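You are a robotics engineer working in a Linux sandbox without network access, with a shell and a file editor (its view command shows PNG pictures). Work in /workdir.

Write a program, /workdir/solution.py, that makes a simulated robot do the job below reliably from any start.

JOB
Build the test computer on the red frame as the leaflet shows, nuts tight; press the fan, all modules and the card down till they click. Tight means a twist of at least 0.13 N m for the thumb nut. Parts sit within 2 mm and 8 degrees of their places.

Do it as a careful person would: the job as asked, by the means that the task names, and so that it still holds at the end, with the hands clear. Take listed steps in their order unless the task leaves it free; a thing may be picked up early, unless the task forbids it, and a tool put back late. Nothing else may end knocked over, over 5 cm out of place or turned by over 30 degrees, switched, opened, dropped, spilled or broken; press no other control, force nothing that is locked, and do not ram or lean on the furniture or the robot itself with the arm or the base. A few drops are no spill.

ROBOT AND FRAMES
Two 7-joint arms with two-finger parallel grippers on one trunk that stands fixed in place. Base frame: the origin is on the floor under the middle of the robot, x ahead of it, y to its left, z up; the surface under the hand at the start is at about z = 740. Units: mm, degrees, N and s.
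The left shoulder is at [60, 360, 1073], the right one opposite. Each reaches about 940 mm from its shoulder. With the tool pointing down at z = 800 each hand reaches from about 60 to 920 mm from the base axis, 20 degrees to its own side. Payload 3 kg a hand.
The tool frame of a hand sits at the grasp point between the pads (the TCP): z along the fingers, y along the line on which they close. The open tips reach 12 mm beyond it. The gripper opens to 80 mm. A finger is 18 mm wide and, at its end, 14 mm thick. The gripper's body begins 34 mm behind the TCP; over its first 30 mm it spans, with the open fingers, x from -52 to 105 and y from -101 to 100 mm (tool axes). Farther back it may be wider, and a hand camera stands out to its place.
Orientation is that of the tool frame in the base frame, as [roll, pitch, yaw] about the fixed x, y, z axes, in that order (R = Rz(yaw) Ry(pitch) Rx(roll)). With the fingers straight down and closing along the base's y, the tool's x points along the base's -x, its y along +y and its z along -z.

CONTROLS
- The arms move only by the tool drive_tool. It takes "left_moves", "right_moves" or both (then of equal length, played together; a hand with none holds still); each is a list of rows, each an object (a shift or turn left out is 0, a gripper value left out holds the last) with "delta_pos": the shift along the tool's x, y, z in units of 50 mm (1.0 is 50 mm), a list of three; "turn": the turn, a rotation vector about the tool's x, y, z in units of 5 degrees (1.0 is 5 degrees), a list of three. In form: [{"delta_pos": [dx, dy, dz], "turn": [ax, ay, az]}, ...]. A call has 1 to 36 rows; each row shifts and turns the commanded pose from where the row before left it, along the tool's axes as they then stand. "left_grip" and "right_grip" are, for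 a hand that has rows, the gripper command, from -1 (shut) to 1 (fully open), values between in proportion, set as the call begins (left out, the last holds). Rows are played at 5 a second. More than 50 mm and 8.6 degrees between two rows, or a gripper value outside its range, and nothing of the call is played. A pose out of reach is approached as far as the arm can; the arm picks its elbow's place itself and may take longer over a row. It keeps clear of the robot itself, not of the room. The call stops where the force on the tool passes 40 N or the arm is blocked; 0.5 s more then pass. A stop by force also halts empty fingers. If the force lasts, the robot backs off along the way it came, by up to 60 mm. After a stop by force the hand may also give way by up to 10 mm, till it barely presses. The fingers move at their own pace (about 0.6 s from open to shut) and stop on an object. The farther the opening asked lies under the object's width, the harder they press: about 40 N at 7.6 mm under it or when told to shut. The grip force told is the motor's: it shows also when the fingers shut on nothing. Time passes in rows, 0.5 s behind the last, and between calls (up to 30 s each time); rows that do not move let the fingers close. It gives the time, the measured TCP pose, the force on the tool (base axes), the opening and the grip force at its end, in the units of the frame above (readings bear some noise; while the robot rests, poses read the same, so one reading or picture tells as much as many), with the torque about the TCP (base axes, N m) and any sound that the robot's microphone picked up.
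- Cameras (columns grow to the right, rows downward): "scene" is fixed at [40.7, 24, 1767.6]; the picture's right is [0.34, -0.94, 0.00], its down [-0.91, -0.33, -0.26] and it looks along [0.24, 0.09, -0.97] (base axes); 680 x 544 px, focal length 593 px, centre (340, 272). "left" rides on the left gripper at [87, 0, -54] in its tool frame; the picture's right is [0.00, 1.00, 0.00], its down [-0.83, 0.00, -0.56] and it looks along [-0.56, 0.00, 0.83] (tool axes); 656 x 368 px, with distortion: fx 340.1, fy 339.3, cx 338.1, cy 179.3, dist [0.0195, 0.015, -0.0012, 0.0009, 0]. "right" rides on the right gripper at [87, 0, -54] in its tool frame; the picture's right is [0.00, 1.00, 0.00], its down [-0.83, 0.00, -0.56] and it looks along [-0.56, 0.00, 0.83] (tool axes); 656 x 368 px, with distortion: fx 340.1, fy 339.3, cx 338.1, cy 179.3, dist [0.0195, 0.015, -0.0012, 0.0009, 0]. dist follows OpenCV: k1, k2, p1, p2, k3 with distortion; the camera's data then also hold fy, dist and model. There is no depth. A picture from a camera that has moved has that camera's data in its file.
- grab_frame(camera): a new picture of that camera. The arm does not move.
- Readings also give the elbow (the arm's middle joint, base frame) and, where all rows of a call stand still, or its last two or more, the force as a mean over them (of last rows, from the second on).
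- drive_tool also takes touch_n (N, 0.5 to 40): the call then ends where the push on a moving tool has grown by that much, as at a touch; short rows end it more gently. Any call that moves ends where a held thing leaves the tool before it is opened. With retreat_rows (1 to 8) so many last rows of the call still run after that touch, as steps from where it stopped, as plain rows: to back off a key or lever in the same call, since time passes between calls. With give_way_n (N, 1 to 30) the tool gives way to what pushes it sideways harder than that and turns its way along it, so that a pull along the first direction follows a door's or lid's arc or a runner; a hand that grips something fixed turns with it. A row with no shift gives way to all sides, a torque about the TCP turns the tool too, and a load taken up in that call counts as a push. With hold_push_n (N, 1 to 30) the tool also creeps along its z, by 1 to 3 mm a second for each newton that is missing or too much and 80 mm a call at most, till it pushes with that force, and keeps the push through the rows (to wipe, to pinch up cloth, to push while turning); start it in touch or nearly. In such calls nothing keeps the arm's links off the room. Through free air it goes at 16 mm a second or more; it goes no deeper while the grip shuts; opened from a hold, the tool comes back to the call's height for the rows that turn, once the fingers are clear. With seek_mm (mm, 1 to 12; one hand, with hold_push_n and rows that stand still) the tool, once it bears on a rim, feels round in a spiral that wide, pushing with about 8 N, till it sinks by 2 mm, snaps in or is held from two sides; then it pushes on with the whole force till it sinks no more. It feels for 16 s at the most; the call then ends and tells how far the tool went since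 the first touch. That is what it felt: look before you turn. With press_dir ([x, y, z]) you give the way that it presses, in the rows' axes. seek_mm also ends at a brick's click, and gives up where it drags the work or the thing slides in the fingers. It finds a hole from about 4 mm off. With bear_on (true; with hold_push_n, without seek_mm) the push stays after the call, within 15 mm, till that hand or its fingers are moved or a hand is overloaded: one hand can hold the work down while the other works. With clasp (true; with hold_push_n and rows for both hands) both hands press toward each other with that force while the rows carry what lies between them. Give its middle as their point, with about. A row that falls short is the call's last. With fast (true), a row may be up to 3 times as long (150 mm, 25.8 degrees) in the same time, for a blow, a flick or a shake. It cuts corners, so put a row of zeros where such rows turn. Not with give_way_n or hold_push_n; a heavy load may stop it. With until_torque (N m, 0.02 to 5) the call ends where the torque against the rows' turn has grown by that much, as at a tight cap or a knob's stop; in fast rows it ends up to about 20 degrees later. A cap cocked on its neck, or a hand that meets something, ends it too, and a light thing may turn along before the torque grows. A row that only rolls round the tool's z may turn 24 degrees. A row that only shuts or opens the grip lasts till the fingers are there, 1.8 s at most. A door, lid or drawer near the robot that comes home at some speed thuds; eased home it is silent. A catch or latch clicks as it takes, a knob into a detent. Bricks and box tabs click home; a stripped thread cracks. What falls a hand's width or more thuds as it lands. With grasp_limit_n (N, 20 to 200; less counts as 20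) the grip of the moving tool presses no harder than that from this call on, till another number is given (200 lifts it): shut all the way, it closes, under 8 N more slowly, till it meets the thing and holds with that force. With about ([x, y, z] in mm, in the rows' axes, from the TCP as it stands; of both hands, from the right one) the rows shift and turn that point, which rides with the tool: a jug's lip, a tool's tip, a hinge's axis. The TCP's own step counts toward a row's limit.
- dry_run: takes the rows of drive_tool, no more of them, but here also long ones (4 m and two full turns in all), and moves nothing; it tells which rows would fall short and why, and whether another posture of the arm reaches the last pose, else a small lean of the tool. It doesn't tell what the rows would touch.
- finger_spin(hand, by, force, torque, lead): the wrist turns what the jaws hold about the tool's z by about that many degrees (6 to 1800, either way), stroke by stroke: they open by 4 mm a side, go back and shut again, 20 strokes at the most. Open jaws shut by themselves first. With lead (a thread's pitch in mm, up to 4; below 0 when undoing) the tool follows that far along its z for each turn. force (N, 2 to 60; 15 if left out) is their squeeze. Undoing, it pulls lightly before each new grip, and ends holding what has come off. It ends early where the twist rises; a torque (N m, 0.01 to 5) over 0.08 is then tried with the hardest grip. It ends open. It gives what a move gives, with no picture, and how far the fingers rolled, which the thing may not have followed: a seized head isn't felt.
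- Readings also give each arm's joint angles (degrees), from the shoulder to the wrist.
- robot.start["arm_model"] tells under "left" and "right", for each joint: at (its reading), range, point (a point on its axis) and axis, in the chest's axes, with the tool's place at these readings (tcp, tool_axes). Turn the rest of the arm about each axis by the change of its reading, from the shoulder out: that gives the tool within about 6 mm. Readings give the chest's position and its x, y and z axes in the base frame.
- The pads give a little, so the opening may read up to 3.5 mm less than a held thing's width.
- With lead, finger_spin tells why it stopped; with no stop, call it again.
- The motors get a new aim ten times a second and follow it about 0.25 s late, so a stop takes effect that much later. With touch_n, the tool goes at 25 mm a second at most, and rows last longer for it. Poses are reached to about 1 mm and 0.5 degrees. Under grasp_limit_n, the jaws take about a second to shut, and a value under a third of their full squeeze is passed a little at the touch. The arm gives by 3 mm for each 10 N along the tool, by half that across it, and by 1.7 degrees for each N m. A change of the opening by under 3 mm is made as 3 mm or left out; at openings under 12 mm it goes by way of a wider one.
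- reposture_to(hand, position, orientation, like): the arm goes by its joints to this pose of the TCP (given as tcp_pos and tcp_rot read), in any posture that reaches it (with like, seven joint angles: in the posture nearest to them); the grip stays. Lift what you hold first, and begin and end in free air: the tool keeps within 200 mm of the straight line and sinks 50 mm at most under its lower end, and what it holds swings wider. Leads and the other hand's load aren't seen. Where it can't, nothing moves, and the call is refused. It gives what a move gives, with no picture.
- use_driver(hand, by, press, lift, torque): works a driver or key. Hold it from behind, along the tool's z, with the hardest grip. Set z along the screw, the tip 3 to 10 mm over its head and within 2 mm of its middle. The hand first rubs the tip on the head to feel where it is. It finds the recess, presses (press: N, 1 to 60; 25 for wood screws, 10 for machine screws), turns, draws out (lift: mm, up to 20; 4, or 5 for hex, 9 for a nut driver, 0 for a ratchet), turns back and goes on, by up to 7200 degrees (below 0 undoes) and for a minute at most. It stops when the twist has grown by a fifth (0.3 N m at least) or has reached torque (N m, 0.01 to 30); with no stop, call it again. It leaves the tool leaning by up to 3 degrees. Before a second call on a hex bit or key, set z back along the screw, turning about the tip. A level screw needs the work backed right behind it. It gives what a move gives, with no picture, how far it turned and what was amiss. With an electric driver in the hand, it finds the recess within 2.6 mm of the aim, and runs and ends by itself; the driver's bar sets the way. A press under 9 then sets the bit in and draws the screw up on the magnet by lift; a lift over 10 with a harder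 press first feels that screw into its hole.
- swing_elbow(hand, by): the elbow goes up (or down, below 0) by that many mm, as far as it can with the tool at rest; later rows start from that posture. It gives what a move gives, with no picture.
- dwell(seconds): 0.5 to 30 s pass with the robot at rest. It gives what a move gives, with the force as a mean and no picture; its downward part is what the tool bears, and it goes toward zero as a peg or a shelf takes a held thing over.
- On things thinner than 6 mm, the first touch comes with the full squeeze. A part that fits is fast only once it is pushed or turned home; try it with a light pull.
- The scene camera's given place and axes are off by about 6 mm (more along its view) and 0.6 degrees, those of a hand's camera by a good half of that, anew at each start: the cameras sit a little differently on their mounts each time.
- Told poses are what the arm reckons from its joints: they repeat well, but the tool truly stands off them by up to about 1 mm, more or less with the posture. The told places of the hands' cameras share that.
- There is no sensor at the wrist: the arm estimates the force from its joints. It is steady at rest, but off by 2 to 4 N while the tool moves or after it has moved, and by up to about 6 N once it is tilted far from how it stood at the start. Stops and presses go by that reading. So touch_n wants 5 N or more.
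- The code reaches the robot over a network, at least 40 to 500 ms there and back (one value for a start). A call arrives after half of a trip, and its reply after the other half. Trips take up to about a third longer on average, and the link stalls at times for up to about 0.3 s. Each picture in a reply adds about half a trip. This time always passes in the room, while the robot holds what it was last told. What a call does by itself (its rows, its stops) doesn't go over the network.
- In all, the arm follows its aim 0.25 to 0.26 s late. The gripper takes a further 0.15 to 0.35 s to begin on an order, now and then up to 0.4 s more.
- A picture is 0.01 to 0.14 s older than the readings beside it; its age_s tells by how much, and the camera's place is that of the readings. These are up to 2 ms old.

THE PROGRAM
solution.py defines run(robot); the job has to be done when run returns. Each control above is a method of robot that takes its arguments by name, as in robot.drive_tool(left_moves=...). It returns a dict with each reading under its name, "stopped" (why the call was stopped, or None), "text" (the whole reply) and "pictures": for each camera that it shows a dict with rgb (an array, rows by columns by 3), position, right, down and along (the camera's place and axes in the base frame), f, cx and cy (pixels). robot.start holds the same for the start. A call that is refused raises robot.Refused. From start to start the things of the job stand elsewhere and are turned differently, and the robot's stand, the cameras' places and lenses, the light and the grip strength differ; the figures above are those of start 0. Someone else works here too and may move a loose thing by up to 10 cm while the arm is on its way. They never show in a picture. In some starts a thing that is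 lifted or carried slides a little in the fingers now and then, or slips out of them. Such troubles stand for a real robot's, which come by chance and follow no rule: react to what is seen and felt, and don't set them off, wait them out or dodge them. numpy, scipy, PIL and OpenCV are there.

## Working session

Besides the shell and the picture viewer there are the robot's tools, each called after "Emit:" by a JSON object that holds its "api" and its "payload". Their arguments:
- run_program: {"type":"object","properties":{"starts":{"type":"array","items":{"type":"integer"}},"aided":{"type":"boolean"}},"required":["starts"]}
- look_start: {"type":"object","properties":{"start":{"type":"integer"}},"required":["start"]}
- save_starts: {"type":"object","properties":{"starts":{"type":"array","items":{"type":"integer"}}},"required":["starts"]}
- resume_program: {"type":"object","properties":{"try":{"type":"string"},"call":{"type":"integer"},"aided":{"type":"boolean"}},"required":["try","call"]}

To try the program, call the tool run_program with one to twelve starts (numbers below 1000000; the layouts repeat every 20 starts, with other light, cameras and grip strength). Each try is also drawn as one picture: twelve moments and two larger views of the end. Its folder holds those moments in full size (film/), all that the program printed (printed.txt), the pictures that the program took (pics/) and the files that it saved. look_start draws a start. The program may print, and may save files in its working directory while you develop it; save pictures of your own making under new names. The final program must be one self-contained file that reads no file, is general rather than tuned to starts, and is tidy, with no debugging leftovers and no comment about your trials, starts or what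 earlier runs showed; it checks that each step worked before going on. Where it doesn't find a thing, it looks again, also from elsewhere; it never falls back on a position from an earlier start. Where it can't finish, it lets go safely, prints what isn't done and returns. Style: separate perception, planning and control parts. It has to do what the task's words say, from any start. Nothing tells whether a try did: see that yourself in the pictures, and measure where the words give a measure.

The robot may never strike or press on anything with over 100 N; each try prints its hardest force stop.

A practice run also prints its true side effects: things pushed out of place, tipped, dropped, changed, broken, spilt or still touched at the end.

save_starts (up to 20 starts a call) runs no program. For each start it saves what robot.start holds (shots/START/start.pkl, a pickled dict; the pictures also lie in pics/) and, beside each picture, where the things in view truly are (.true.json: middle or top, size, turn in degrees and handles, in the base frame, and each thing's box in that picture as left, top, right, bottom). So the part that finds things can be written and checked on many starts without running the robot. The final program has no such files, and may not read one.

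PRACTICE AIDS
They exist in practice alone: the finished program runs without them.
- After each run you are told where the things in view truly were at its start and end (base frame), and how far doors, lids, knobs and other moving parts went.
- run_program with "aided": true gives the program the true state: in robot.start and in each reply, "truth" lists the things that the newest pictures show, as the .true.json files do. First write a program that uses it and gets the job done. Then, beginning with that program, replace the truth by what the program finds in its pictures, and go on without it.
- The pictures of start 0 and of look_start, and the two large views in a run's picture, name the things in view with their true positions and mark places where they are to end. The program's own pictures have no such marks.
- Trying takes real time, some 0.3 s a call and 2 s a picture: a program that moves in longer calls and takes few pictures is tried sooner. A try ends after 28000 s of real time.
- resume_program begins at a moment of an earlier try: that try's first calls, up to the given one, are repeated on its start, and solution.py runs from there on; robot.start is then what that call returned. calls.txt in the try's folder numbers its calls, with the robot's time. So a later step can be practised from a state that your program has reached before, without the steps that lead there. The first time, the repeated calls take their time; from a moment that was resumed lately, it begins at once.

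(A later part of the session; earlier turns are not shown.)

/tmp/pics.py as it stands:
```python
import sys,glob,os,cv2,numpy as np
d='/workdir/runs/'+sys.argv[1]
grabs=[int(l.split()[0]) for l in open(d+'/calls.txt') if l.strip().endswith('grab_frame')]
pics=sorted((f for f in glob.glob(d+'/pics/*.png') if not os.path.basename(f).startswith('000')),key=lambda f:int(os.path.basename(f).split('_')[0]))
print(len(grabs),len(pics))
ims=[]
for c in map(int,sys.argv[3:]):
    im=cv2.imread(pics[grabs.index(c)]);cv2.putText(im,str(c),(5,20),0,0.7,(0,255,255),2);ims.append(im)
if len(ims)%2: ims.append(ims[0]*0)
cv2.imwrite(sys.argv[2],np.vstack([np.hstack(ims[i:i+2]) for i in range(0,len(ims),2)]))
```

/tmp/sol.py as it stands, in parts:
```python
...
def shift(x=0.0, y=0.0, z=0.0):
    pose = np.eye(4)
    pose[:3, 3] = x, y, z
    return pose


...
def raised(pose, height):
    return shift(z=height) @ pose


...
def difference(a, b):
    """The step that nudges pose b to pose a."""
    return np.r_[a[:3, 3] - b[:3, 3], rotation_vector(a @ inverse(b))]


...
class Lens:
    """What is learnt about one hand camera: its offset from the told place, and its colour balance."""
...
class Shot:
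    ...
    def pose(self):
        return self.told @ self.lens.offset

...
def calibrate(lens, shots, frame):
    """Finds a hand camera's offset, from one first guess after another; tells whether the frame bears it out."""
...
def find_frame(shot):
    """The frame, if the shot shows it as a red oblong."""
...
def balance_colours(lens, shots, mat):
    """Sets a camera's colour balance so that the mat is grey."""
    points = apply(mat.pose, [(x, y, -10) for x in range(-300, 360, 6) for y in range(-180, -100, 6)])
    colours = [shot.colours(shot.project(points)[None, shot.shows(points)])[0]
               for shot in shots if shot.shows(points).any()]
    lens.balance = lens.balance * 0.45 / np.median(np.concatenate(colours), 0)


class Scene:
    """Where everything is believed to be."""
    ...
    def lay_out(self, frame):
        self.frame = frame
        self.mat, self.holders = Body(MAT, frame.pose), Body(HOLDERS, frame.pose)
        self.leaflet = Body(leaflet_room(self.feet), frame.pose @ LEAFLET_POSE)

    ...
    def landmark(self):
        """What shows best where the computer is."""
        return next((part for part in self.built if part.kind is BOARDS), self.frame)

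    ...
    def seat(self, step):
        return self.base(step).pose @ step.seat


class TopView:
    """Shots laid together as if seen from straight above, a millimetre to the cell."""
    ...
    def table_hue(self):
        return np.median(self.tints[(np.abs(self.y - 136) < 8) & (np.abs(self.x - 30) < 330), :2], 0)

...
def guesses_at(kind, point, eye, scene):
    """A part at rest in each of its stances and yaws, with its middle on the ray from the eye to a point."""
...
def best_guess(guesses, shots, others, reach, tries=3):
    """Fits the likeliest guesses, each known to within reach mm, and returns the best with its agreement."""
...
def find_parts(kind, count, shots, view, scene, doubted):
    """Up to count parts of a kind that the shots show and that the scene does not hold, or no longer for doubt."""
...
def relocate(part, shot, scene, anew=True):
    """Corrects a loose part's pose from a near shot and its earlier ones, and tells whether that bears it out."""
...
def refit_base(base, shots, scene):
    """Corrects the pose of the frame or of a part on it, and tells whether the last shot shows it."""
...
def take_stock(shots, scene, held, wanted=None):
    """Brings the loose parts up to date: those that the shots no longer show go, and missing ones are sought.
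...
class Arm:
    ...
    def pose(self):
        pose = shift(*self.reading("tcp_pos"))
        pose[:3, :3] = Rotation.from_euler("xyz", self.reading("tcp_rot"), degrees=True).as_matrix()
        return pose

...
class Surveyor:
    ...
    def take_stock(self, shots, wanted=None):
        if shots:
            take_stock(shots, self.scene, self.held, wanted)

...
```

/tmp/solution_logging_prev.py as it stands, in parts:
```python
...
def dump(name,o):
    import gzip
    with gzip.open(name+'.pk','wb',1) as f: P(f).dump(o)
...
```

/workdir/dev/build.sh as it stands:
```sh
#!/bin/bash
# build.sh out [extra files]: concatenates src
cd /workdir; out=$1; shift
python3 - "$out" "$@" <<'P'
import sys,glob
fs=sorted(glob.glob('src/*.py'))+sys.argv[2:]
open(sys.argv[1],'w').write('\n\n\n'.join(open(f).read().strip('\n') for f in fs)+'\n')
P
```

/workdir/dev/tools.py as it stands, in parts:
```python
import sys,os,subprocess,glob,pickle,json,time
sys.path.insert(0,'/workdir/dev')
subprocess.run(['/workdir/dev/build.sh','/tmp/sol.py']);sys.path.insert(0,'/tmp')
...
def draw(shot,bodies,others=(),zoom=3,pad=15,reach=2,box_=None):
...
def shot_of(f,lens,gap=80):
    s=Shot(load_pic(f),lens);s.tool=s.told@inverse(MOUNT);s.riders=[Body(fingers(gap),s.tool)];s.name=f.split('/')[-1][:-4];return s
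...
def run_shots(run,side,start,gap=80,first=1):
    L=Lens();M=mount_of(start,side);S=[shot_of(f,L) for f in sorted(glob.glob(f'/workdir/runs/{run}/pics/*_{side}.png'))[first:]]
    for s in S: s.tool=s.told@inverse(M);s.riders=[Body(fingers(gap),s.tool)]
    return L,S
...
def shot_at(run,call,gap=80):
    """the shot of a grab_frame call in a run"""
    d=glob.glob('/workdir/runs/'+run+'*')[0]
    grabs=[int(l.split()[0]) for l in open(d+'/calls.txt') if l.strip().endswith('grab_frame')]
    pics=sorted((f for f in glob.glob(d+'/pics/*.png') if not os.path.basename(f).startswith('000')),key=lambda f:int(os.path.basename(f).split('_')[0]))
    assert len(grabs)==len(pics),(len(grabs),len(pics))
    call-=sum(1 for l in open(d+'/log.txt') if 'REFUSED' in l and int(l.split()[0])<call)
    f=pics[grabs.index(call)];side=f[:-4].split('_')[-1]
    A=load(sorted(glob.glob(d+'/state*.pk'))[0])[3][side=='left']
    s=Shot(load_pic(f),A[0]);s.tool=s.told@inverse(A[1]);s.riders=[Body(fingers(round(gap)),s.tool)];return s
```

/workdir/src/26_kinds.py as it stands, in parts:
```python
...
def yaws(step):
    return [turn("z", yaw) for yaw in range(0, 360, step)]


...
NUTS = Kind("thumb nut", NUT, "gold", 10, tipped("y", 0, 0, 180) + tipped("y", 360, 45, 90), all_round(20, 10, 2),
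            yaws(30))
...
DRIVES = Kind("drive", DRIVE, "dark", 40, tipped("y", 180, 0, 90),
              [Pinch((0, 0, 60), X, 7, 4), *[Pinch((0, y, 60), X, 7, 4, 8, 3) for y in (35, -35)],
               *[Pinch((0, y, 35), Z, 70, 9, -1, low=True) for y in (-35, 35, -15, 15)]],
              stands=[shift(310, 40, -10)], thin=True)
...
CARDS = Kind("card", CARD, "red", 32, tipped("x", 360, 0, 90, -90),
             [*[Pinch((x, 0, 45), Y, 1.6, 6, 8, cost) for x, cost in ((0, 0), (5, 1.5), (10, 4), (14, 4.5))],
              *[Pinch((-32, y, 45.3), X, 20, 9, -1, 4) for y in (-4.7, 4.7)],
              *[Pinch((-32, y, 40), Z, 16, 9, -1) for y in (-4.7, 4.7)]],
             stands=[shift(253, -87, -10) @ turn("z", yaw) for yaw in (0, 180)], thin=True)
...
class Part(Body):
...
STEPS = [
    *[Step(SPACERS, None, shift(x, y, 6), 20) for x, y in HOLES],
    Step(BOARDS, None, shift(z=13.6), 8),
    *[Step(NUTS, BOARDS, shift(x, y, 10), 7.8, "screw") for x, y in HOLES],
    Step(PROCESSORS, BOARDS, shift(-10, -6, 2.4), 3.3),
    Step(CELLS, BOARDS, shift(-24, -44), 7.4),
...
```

View /tmp/m1.png

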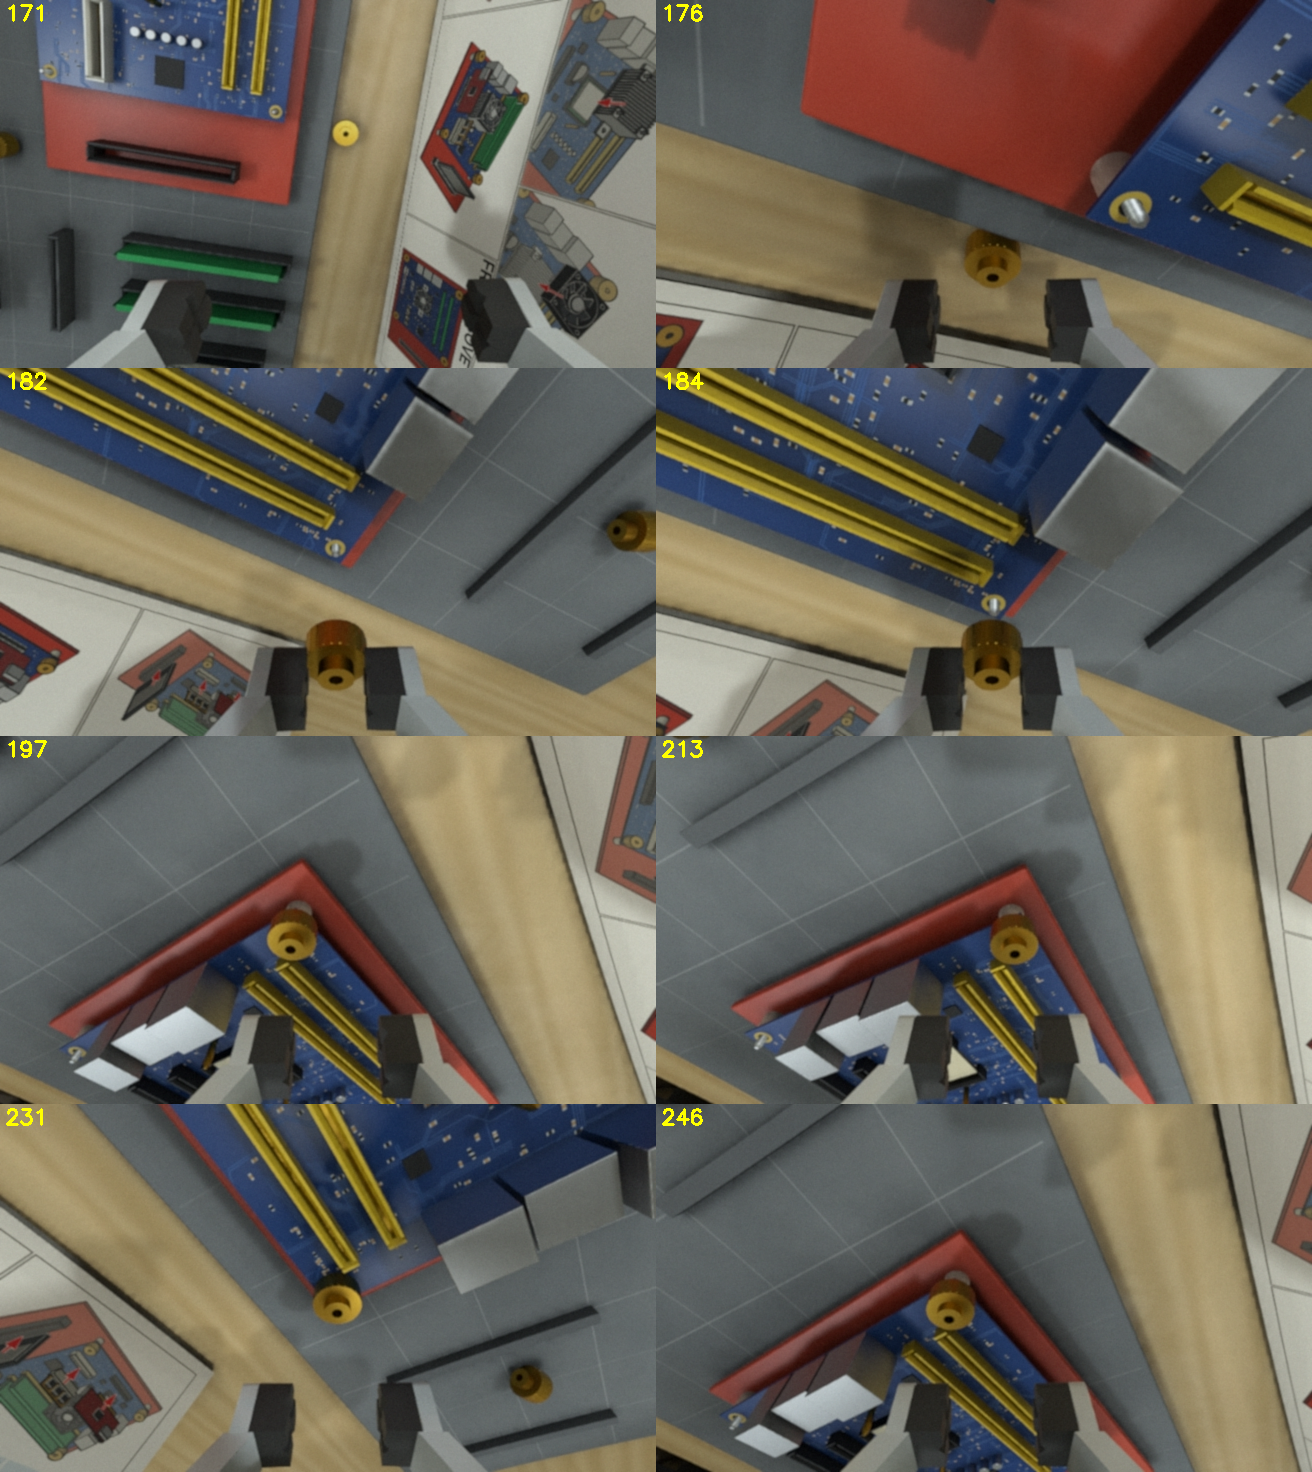

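```bash
cd /workdir; sed -n 1,158p src/38_tracking.py; sed -n 470,560p runs/064_start626/calls.txt | awk '{printf "%s:%d:%s ", $1,$2,substr($4,1,2)}' | fold -w 220; G=$(awk '$4=="grab_frame" && $1>=520 && $1<=562 {print $1}' runs/064_start626/calls.txt | tail -8 | tr '\n' ' '); python3 /tmp/pics.py 064_start626 /tmp/m1.png $G
```

```text
# ----------------------------------------------------------------------------
# Perception, fourth part: following things from near by
# ----------------------------------------------------------------------------

def seen_in(shot, body, others):
    trace = Trace(shot, body, [*others, *shot.riders])
    trace.search(2)
    return agreement([trace])


def spun_like(part, pose):
    """The pose of a round part or of the cell, turned about its axis to be as near to another pose as can be."""
    if part.kind is CELLS:
        face = part.face * (1 if part.face @ pose[:3, 1] > 0 else -1)
        top = pose[:3, 2] if part.slope < 45 and abs(face @ pose[:3, 2]) < 0.7 else Z if part.slope >= 45 else X
        return frame_from(face, top - face * (face @ top), part.middle) @ shift(z=-10)
    axis = part.pose[:3, 2] * (-1 if part.kind is SPACERS and part.pose[:3, 2] @ pose[:3, 2] < 0 else 1)
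    return frame_from(pose[:3, 1], axis, part.pose[:3, 3]) if abs(axis @ pose[:3, 1]) < 0.5 else part.pose


def refit_holders(shot, scene):
    """Corrects the pose of the holders, which show better than the thin parts in them, and so that of these."""
    standing = [(part, scene.stand_of(part)) for part in scene.loose if part.kind.thin]
    fit(scene.holders, [shot], np.array([3, 3, 0.4, 0.05, 0.05, 0.3]), scene.bodies, (14, 6, 3, 2))
    for part, stand in standing:
        if stand is not None:
            part.pose = scene.holders.pose @ stand


def relocate(part, shot, scene, anew=True):
    """Corrects a loose part's pose from a near shot and its earlier ones, and tells whether that bears it out."""
    others, start, shots = [body for body in scene.bodies if body is not part], part.pose, [shot, *part.shots[:2]]
    if Trace(shot, part, [*others, *shot.riders]).worth.sum() < 10:
        return part.score > SURE
    if scene.stand_of(part) is not None and part.kind.thin:
        refit_holders(shot, scene)
        play = 0.3 if part.kind is CELLS else 1.5
        fit(part, [shot], np.array([play, play, 0.2, 1.5, 1.5, 1.5]), others, (5, 3, 2))
    elif scene.stand_of(part) is not None:
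        fit(part, shots, np.array([3, 3, 0.4, 0.3, 0.3, 3]), others, (12, 5, 3, 2))
    elif not anew:
        fit(part, shots, np.array([2, 2, 2, 4, 4, 4]), others, (5, 3, 2))
    else:
        score, guess = best_guess([part], shots, others, 10)
        if part.kind.round or score < SURE:
            rival = best_guess(guesses_at(part.kind, part.middle, shot.eye, scene), shots, others, 10, 4)
            guess = rival[1] if rival[0] > score + 0.03 else guess
        part.pose = guess.pose
    if level(part, scene):
        fit(part, shots, np.array([2, 2, 0.2, 0.1, 0.1, 6]), others, (4, 2, 2))
        level(part, scene)
    if part.kind.round or part.kind is CELLS and scene.stand_of(part) is None:
        part.pose = spun_like(part, start)
    if part.kind is FANS:
        part.pose = labelled_side_up(part, shots)
    part.shots = shots
    doubtful = anew and part.score < SURE
    return seen_in(shot, part, others) > ((SEEN if part.kind.thin else SURE - 0.08) if doubtful else SEEN / 2)


def pinched(pose, pinch):
    """The pose, in the tool's axes, into which the closing fingers push a part."""
    point, across = apply(pose, pinch.pose[:3, 3]), pose[:3, :3] @ pinch.pose[:3, 1]
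    return shift(point[0], 0, point[2]) @ aligning(across, Y * np.sign(across[1])) @ shift(*-point) @ pose


def edge_on(held):
    """Whether the hand's own camera sees only the edge of a held part."""
    return held.kind.thin and abs(held.face[1]) > 0.9


def seek_held(held, shot, gain):
    """Follows a part that has slid or swung in the fingers, where that suits a shot better by this gain.

    A pose counts for less the farther it is from the last one, and if it leaves few of the part's edges in sight,
    as these are easily matched by chance.
    """
    start, in_sight = held.pose, Trace(shot, held, shot.riders).worth.sum() + 1
    swings = [(slide, angle) for slide in (0, 3, 6) for angle in range(-40, 41, 8) if not slide or abs(angle) < 20]
    guesses = [Part(held.kind, shift(z=6 + slide) @ turn("y", angle) @ shift(z=-6) @ start) for slide, angle in swings]
    scores = [Trace(shot, guess, shot.riders).sweep(30) - 0.002 * abs(angle) for guess, (_, angle) in zip(guesses, swings)]
    best = seen_in(shot, held, []) + gain
    for i in np.argsort(scores)[-5:]:
        score = fit(guesses[i], [shot], np.array([6, 0.3, 4, 0.5, 8, 0.5]), reaches=(30, 6, 4, 2, 2))
        score *= min(1.4 * Trace(shot, guesses[i], shot.riders).worth.sum() / in_sight, 1)
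        score -= 0.003 * max(abs(difference(guesses[i].pose, start)[4]) - 8, 0)
        if score > best:
            best, held.pose = score, guesses[i].pose


def refit_held(held, shot):
    """Corrects a held part's pose by a shot, both in the tool's axes, and tells whether the shot shows it."""
    before = held.cloud
    score = fit(held, [shot], np.array([1.2, 0.3, 0.6, 0.5, 2.5, 0.5]), reaches=(6, 3, 2))
    if not edge_on(held) and held.kind is not CELLS and (score < 0.6 or np.abs(held.cloud - before).max() > 1):
        seek_held(held, shot, 0.05)
    return seen_in(shot, held, []) > SEEN - 0.05


def ends_show(held, shot):
    """Whether the short edges of a part that is seen edge on lie where they should; only they tell of a slide."""
    trace = Trace(shot, held, shot.riders)
    trace.search(2)
    short = np.abs(trace.normal[:, 1]) > 0.8
    return (trace.weight * np.exp(-trace.errors()[0] ** 2))[short].sum() > 0.2 * trace.worth[short].sum()


def refit_base(base, shots, scene):
    """Corrects the pose of the frame or of a part on it, and tells whether the last shot shows it."""
    start = base.pose
    if seen_in(shots[-1], base, scene.bodies) < 0.55:
        others, best = [scene.holders, *scene.loose], (0, None)
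        for reaches in ((12, 5, 3, 2), (40, 16, 8, 4, 2)):
            moved = Body(base.shape, start)
            score = fit(moved, shots[-1:], np.array([12, 12, 0.2, 0.1, 0.1, 4]), others, reaches)
            best = max(best, (score, moved.pose), key=lambda entry: entry[0])
        if best[0] > seen_in(shots[-1], base, others) + 0.1:
            base.pose, shots = best[1], shots[-1:]
            scene.move_computer(base.pose @ inverse(start), base)
    start = base.pose
    fit(base, shots, np.array([1.5, 1.5, 0.4, 0.1, 0.1, 0.7]), scene.bodies, (6, 3, 2))
    scene.move_computer(base.pose @ inverse(start), base)
    return seen_in(shots[-1], base, scene.bodies) > SEEN


def strayed(part, slides, leans=(0,), tips=(0,)):
    """Where a part may be that is not home: a thin one slides along its slot, leans across it and tips along it."""
    along = part.kind.along
    return [Part(part.kind, part.pose @ shift(*slide * along) @ turn(lean * along + tip * np.cross(Z, along)))
            for slide, lean, tip in (itertools.product(slides, leans, tips) if part.kind.thin else [(0, 0, 0)])]


def seated(part, shot, scene, tips=()):
    """The part as a shot shows it, if that is in its seat on the computer, where it may have tipped by these angles."""
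    found = refit_base(scene.frame if part.kind is BOARDS else scene.landmark, [shot], scene)
    across = abs(unit(apply(inverse(part.pose), shot.eye)) @ part.kind.along) < 0.4
    guesses = strayed(part, (0, 4, -4, 9, -9, 15, -15) if across else (0,)) + strayed(part, (0,), tips=tips)
    others = [body for body in scene.bodies if body is not part]
    scores = [fit(guess, [shot], np.array([0.8, 0.8, 2.5, 2, 2, 2]), others, (6, 4, 2)) - 0.03 * (i > 0)
              for i, guess in enumerate(guesses)]
    seen = guesses[int(np.argmax(scores))]
    off = (seen.pose - part.pose)[:3, 3]
    least = SURE - 0.08 if part.kind is SINKS else SEEN - 0.05  # the sink's fins pass for its edge
    if (found and max(scores) > least and np.linalg.norm(off[:2]) < 1.8 + len(tips) / 2 and -3.5 < off[2] < 2
            and seen.tilt < part.tilt + 7 + max(tips, default=0)):
        return seen
    return None


def take_back(part, shots, scene):
    """Counts a part that has missed its seat as loose again, where the shots show it."""
    scene.built.remove(part)
    if shots:
        score, found = best_guess(strayed(part, range(-24, 25, 6), (0, -10, 10)), shots, scene.bodies, 6, 4)
        if score > SURE - 0.05:
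            scene.loose.append(found)


470:1202:dr 471:1202:gr 472:1205:dr 473:1205:gr 474:1207:dr 475:1209:dr 476:1211:dr 477:1212:dr 478:1216:re 479:1217:dr 480:1217:gr 481:1220:dr 482:1221:gr 483:1223:dr 484:1224:dr 485:1225:dr 486:1226:dr 487:1228:dr 488:
1230:dr 489:1231:dr 490:1232:dr 491:1234:dr 492:1235:dr 493:1236:dr 494:1238:dr 495:1239:dr 496:1241:dr 497:1246:dr 498:1247:dr 499:1248:dr 500:1251:dr 501:1252:dr 502:1254:dr 503:1255:dr 504:1256:dr 505:1258:dr 506:1259
:dr 507:1261:dr 508:1262:dr 509:1263:dr 510:1266:re 511:1267:dr 512:1267:gr 513:1270:dr 514:1271:dr 515:1273:dr 516:1275:dr 517:1276:dr 518:1277:dr 519:1279:dr 520:1280:dr 521:1281:dr 522:1283:dr 523:1284:dr 524:1287:dr 
525:1291:dr 526:1292:dr 527:1294:dr 528:1296:dr 529:1299:dr 530:1303:dr 531:1306:dr 532:1307:dr 533:1308:dr 534:1310:dr 535:1312:dr 536:1314:dr 537:1315:dr 538:1316:dr 539:1318:dr 540:1319:dr 541:1320:dr 542:1322:dr 543:
1323:dr 544:1325:dr 545:1327:re 546:1328:dr 547:1329:gr 548:1331:dr 549:1332:gr 550:1334:dr 551:1335:dr 552:1336:dr 553:1338:dr 554:1340:dr 555:1343:re 556:1346:re 557:1348:dr 558:1348:gr 559:1350:re 560:1351:gr 229 229
```

View /tmp/m1.png

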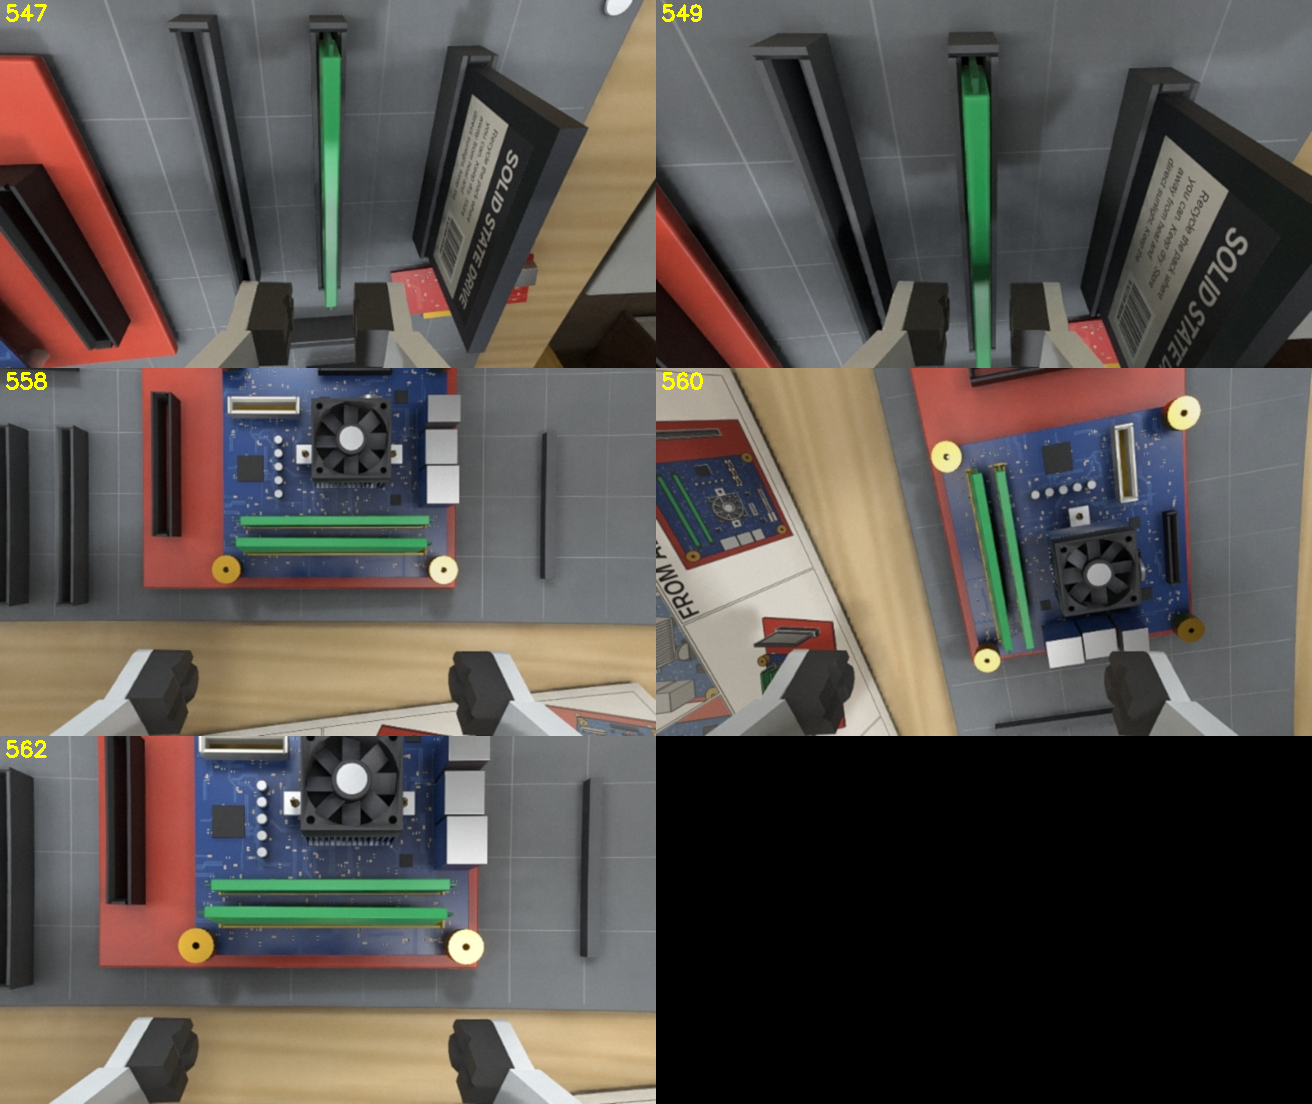

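```bash
cd /workdir; cat > dev/cold.py <<'EOF'
"""scene and shots of a clean run (no state files)"""
import sys;sys.path.insert(0,'/workdir/dev')
from tools import *
class Cold:
    def __init__(s,run):
        s.d=d='/workdir/runs/'+run
        s.grabs=[int(l.split()[0]) for l in open(d+'/calls.txt') if l.strip().endswith('grab_frame')]
        s.pics=sorted((f for f in glob.glob(d+'/pics/*.png') if not os.path.basename(f).startswith('000')),key=lambda f:int(os.path.basename(f).split('_')[0]))
        s.lens={'left':Lens(),'right':Lens()}
        first=[s.shot(c) for c in s.grabs[:9]];s.sc=sc=Scene();frame=find_frame(first[0]);sc.lay_out(frame)
        for side in ('right','left'):
            own=[x for x in first if x.lens is s.lens[side]];balance_colours(s.lens[side],own,sc.mat);print('calib',calibrate(s.lens[side],own,frame),len(own))
        sc.lay_out(frame);s.first=first;sc.wood=TopView(first,sc).table_hue()
    def shot(s,c,gap=80):
        f=s.pics[s.grabs.index(c)];return shot_of(f,s.lens[f[:-4].split('_')[-1]],gap)
    def build(s,n):
        for st in STEPS[:n]: s.sc.built.append(Part(st.kind,s.sc.seat(st)))
EOF
cat > /tmp/t_h.py <<'EOF'
import sys;sys.path.insert(0,'/workdir/dev')
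from cold import *
C=Cold('064_start624');sc=C.sc;C.build(5);pickle.dump(C,open('/tmp/c624.pk','wb'))
sc.stray=Part(NUTS,shift(708,55,750));shots=[C.shot(171)]
for p in find_parts(NUTS,1,shots,TopView(shots,sc),sc,[]): print(p.middle,p.tilt,p.score,len(p.shots));N=p
ims=[]
for c,gap in ((168,33),(171,80),(174,33),(176,33)):
    s=C.shot(c,gap)
    for g in guesses_at(NUTS,N.middle,s.eye,sc)[:2]:
        v,p=best_guess([g],[s],sc.bodies,10);print(c,round(p.tilt),p.middle,round(v,2));ims.append(cv2.resize(draw(s,[p],sc.bodies,zoom=3),(300,300)))
cv2.imwrite('/tmp/m1.png',np.vstack([np.hstack(ims[0::2]),np.hstack(ims[1::2])])[...,::-1])
for c in (174,176):
    print(c,relocate(N,C.shot(c,33),sc,c==174),N.middle,N.tilt)
EOF
cat > /tmp/t_i.py <<'EOF'
import sys;sys.path.insert(0,'/workdir/dev')
from cold import *
C=Cold('064_start626');sc=C.sc;take_stock(C.first,sc,[]);C.build(14)
sc.loose=[p for p in sc.loose if p.kind in (DRIVES,CARDS,STEPS[17].kind)]
for c in (512,558): print(refit_base(sc.landmark,[C.shot(c)],sc),sc.landmark.pose[:3,3])
pickle.dump(C,open('/tmp/c626.pk','wb'))
st=STEPS[14];sc.stray=Part(st.kind,raised(sc.seat(st),50));shots=[]
for cs in ((558,560),(562,564)):
    shots+=[C.shot(c) for c in cs];take_stock(shots,sc,[],st.kind)
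    for p in sc.loose:
        if p.kind is st.kind: print(cs,p.score,[difference(p.pose@t,sc.seat(st)) for t in yaws(180)])
EOF
(dev/py /tmp/t_h.py > /tmp/o0 2>&1 & sleep 2; dev/py /tmp/t_i.py > /tmp/o1 2>&1; wait); cat /tmp/o0 /tmp/o1; sed -n 1,64p src/26_kinds.py; sed -n 100,161p src/26_kinds.py
```

```text
calib True 4
calib True 5
[707.06  92.05 747.18] 0.0 0.7636276162536163 0
168 2 [706.92  90.88 747.04] 0.74
168 175 [707.6   91.41 746.99] 0.72
171 1 [707.05  92.05 747.17] 0.82
171 180 [707.2   91.57 747.58] 0.73
174 0 [704.64  89.79 746.14] 0.65
174 180 [707.44  91.02 747.08] 0.68
176 2 [704.62  89.88 746.61] 0.36
176 179 [707.1   91.03 747.82] 0.61
174 True [703.9   89.55 747.18] 0.0
176 True [703.99  89.58 747.18] 0.0
calib True 4
calib True 5
True [521.05  27.55 772.  ]
True [521.14  27.5  771.58]
(558, 560) 0.35359716082990394 [array([  1.86,  -3.13,   3.77,  -2.4 , -16.2 ,  -1.4 ]), array([  1.86,  -3.13,   3.77, -24.69,   3.64, 176.85])]
(562, 564) 0.4251167189938315 [array([  0.04,  -3.31,   3.21,  -2.67, -10.02,  -0.15]), array([  0.04,  -3.31,   3.21, -15.21,   4.11, 179.16])]
X, Y, Z = np.eye(3)
SHUT = 0.4  # the opening of fingers with nothing between them is less than this


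class Pinch:
    """A way to hold a part: a point between the pads, depth mm ahead of the TCP, and the line across them.

    lean is the most that the fingers may lean from the part's z while it is put in (below 0: not for that).
    leeway is how far along each of the part's axes the pads may lie off the point where they must.
    low: the fingertips go down till they touch what the part lies on.  square: they must stand square to the part.
    play is how far the pads may be askew to a part that is loose in its holder, so that the palm keeps clear.
    """

    def __init__(self, point, across, width, depth, lean=30.0, cost=0.0, leeway=(0, 0, 0), low=False, square=False,
                 play=0):
        self.pose = frame_from(across, Y if across[2] else -Z, point)
        self.width, self.depth, self.lean, self.cost, self.leeway = width, depth, lean, cost, leeway
        self.low, self.square, self.play = low, square, play

    def feels_right(self, gap):
        """Whether the fingers' opening suits the pinch, as the pads give a little."""
        return -3.6 < gap - self.width < 1.5 and (gap > SHUT or self.width < 2)


def all_round(width, depth, leeway, asides=(0,)):
    return [Pinch(aside * turn("z", yaw)[:3, 0], turn("z", yaw)[:3, 1], width, depth, 10 if aside else 25,
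                  0.6 * (yaw % 30 > 0) + 1.5 * abs(aside), (0, 0, leeway))
            for yaw in range(0, 180, 15) for aside in asides]


def tipped(axis, period, *angles):
    return [(turn(axis, angle), period) for angle in angles]


def yaws(step):
    return [turn("z", yaw) for yaw in range(0, 360, step)]


def cell_spin(angle):
    return shift(z=10) @ turn("y", angle) @ shift(z=-10)


class Kind:
    """A sort of part: how it shows in a picture, how it can stand or lie, and how it can be held.

    cue and spot: what marks it out from above, and the radius of that mark.
    stances: the turns in which it can rest, each with the yaw after which it looks the same again.
    alike: the turns after which it fits its place as before.  stands: its poses in the mat's holders.
    thin: it stands upright only in a slot.
    """

    def __init__(self, name, shape, cue, spot, stances, pinches, alike=(np.eye(4),), stands=(), thin=False):
        self.name, self.shape, self.cue, self.spot = name, shape, cue, spot
        self.stances, self.pinches, self.alike, self.stands, self.thin = stances, pinches, alike, stands, thin
        self.round = stances[0][1] == 0
        self.along = np.eye(3)[np.diff(shape.bounds, axis=0)[0, :2].argmax()]  # the longer of its level axes
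        self.cloud = shape.surface(max(shape.radius / 12, 2.0))

    def orientations(self):
        step = float(np.clip(np.degrees(6 / self.shape.radius), 9, 30))
        return [turn("z", yaw) @ stance for stance, period in self.stances
                for yaw in np.linspace(0, period, max(int(period / step), 1), endpoint=False)]


              *[Pinch((-32, y, 40), Z, 16, 9, -1) for y in (-4.7, 4.7)]],
             stands=[shift(253, -87, -10) @ turn("z", yaw) for yaw in (0, 180)], thin=True)

HANDLE = Pinch((130, 0, 14), X, 14.8, 4)  # the frame can be held by the drive's slot

# What is in the kit, large parts first.
KIT = {BOARDS: 1, DRIVES: 1, MEMORIES: 2, CARDS: 1, POWERS: 1, SINKS: 1, FANS: 1, PROCESSORS: 1, CELLS: 1,
       NUTS: 4, SPACERS: 4}


class Part(Body):
    def __init__(self, kind, pose):
        super().__init__(kind.shape, pose)
        self.kind = kind
        self.score, self.shots = 1.0, []  # how sure it is that the part is there, and the near shots of it

    @property
    def cloud(self):
        return apply(self.pose, self.kind.cloud)

    @property
    def tilt(self):
        return angle_between(self.pose[:3, 2], UP)

    @property
    def upturned(self):
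        """The pose; a spacer, which is the same either way up, gets its z upward."""
        return self.pose @ turn("x", 180 * (self.kind is SPACERS and self.pose[2, 2] < 0))

    @property
    def face(self):
        """The normal of the part's broadest side."""
        return self.pose[:3, np.diff(self.shape.bounds, axis=0).argmin()]

    @property
    def slope(self):
        """How far the part is from lying on its broadest side."""
        return abs(wrapped(angle_between(self.face, UP), 180))


class Step:
    """One part of the leaflet: its seat on the frame (base None) or on another part, and how it is made fast.

    mouth is the height over the seat at which the part meets its studs, pins or slot.
    """

    def __init__(self, kind, base, seat, mouth, fastening=None):
        self.kind, self.base, self.seat, self.mouth, self.fastening = kind, base, seat, mouth, fastening


STEPS = [
    *[Step(SPACERS, None, shift(x, y, 6), 20) for x, y in HOLES],
    Step(BOARDS, None, shift(z=13.6), 8),
    *[Step(NUTS, BOARDS, shift(x, y, 10), 7.8, "screw") for x, y in HOLES],
    Step(PROCESSORS, BOARDS, shift(-10, -6, 2.4), 3.3),
    Step(CELLS, BOARDS, shift(-24, -44), 7.4),
    Step(SINKS, BOARDS, shift(-10, -6, 7.4), 9.1),
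    Step(FANS, SINKS, shift(z=24), 7, "click"),
    *[Step(MEMORIES, BOARDS, shift(0, y, 1.2), 6.1, "click") for y in (44, 64)],
    Step(DRIVES, None, shift(130), 16),
    Step(CARDS, BOARDS, shift(-15, -72, 0.7), 7.0, "click"),
    Step(POWERS, BOARDS, shift(52, -42, 1.8), 8.2, "click")]
```

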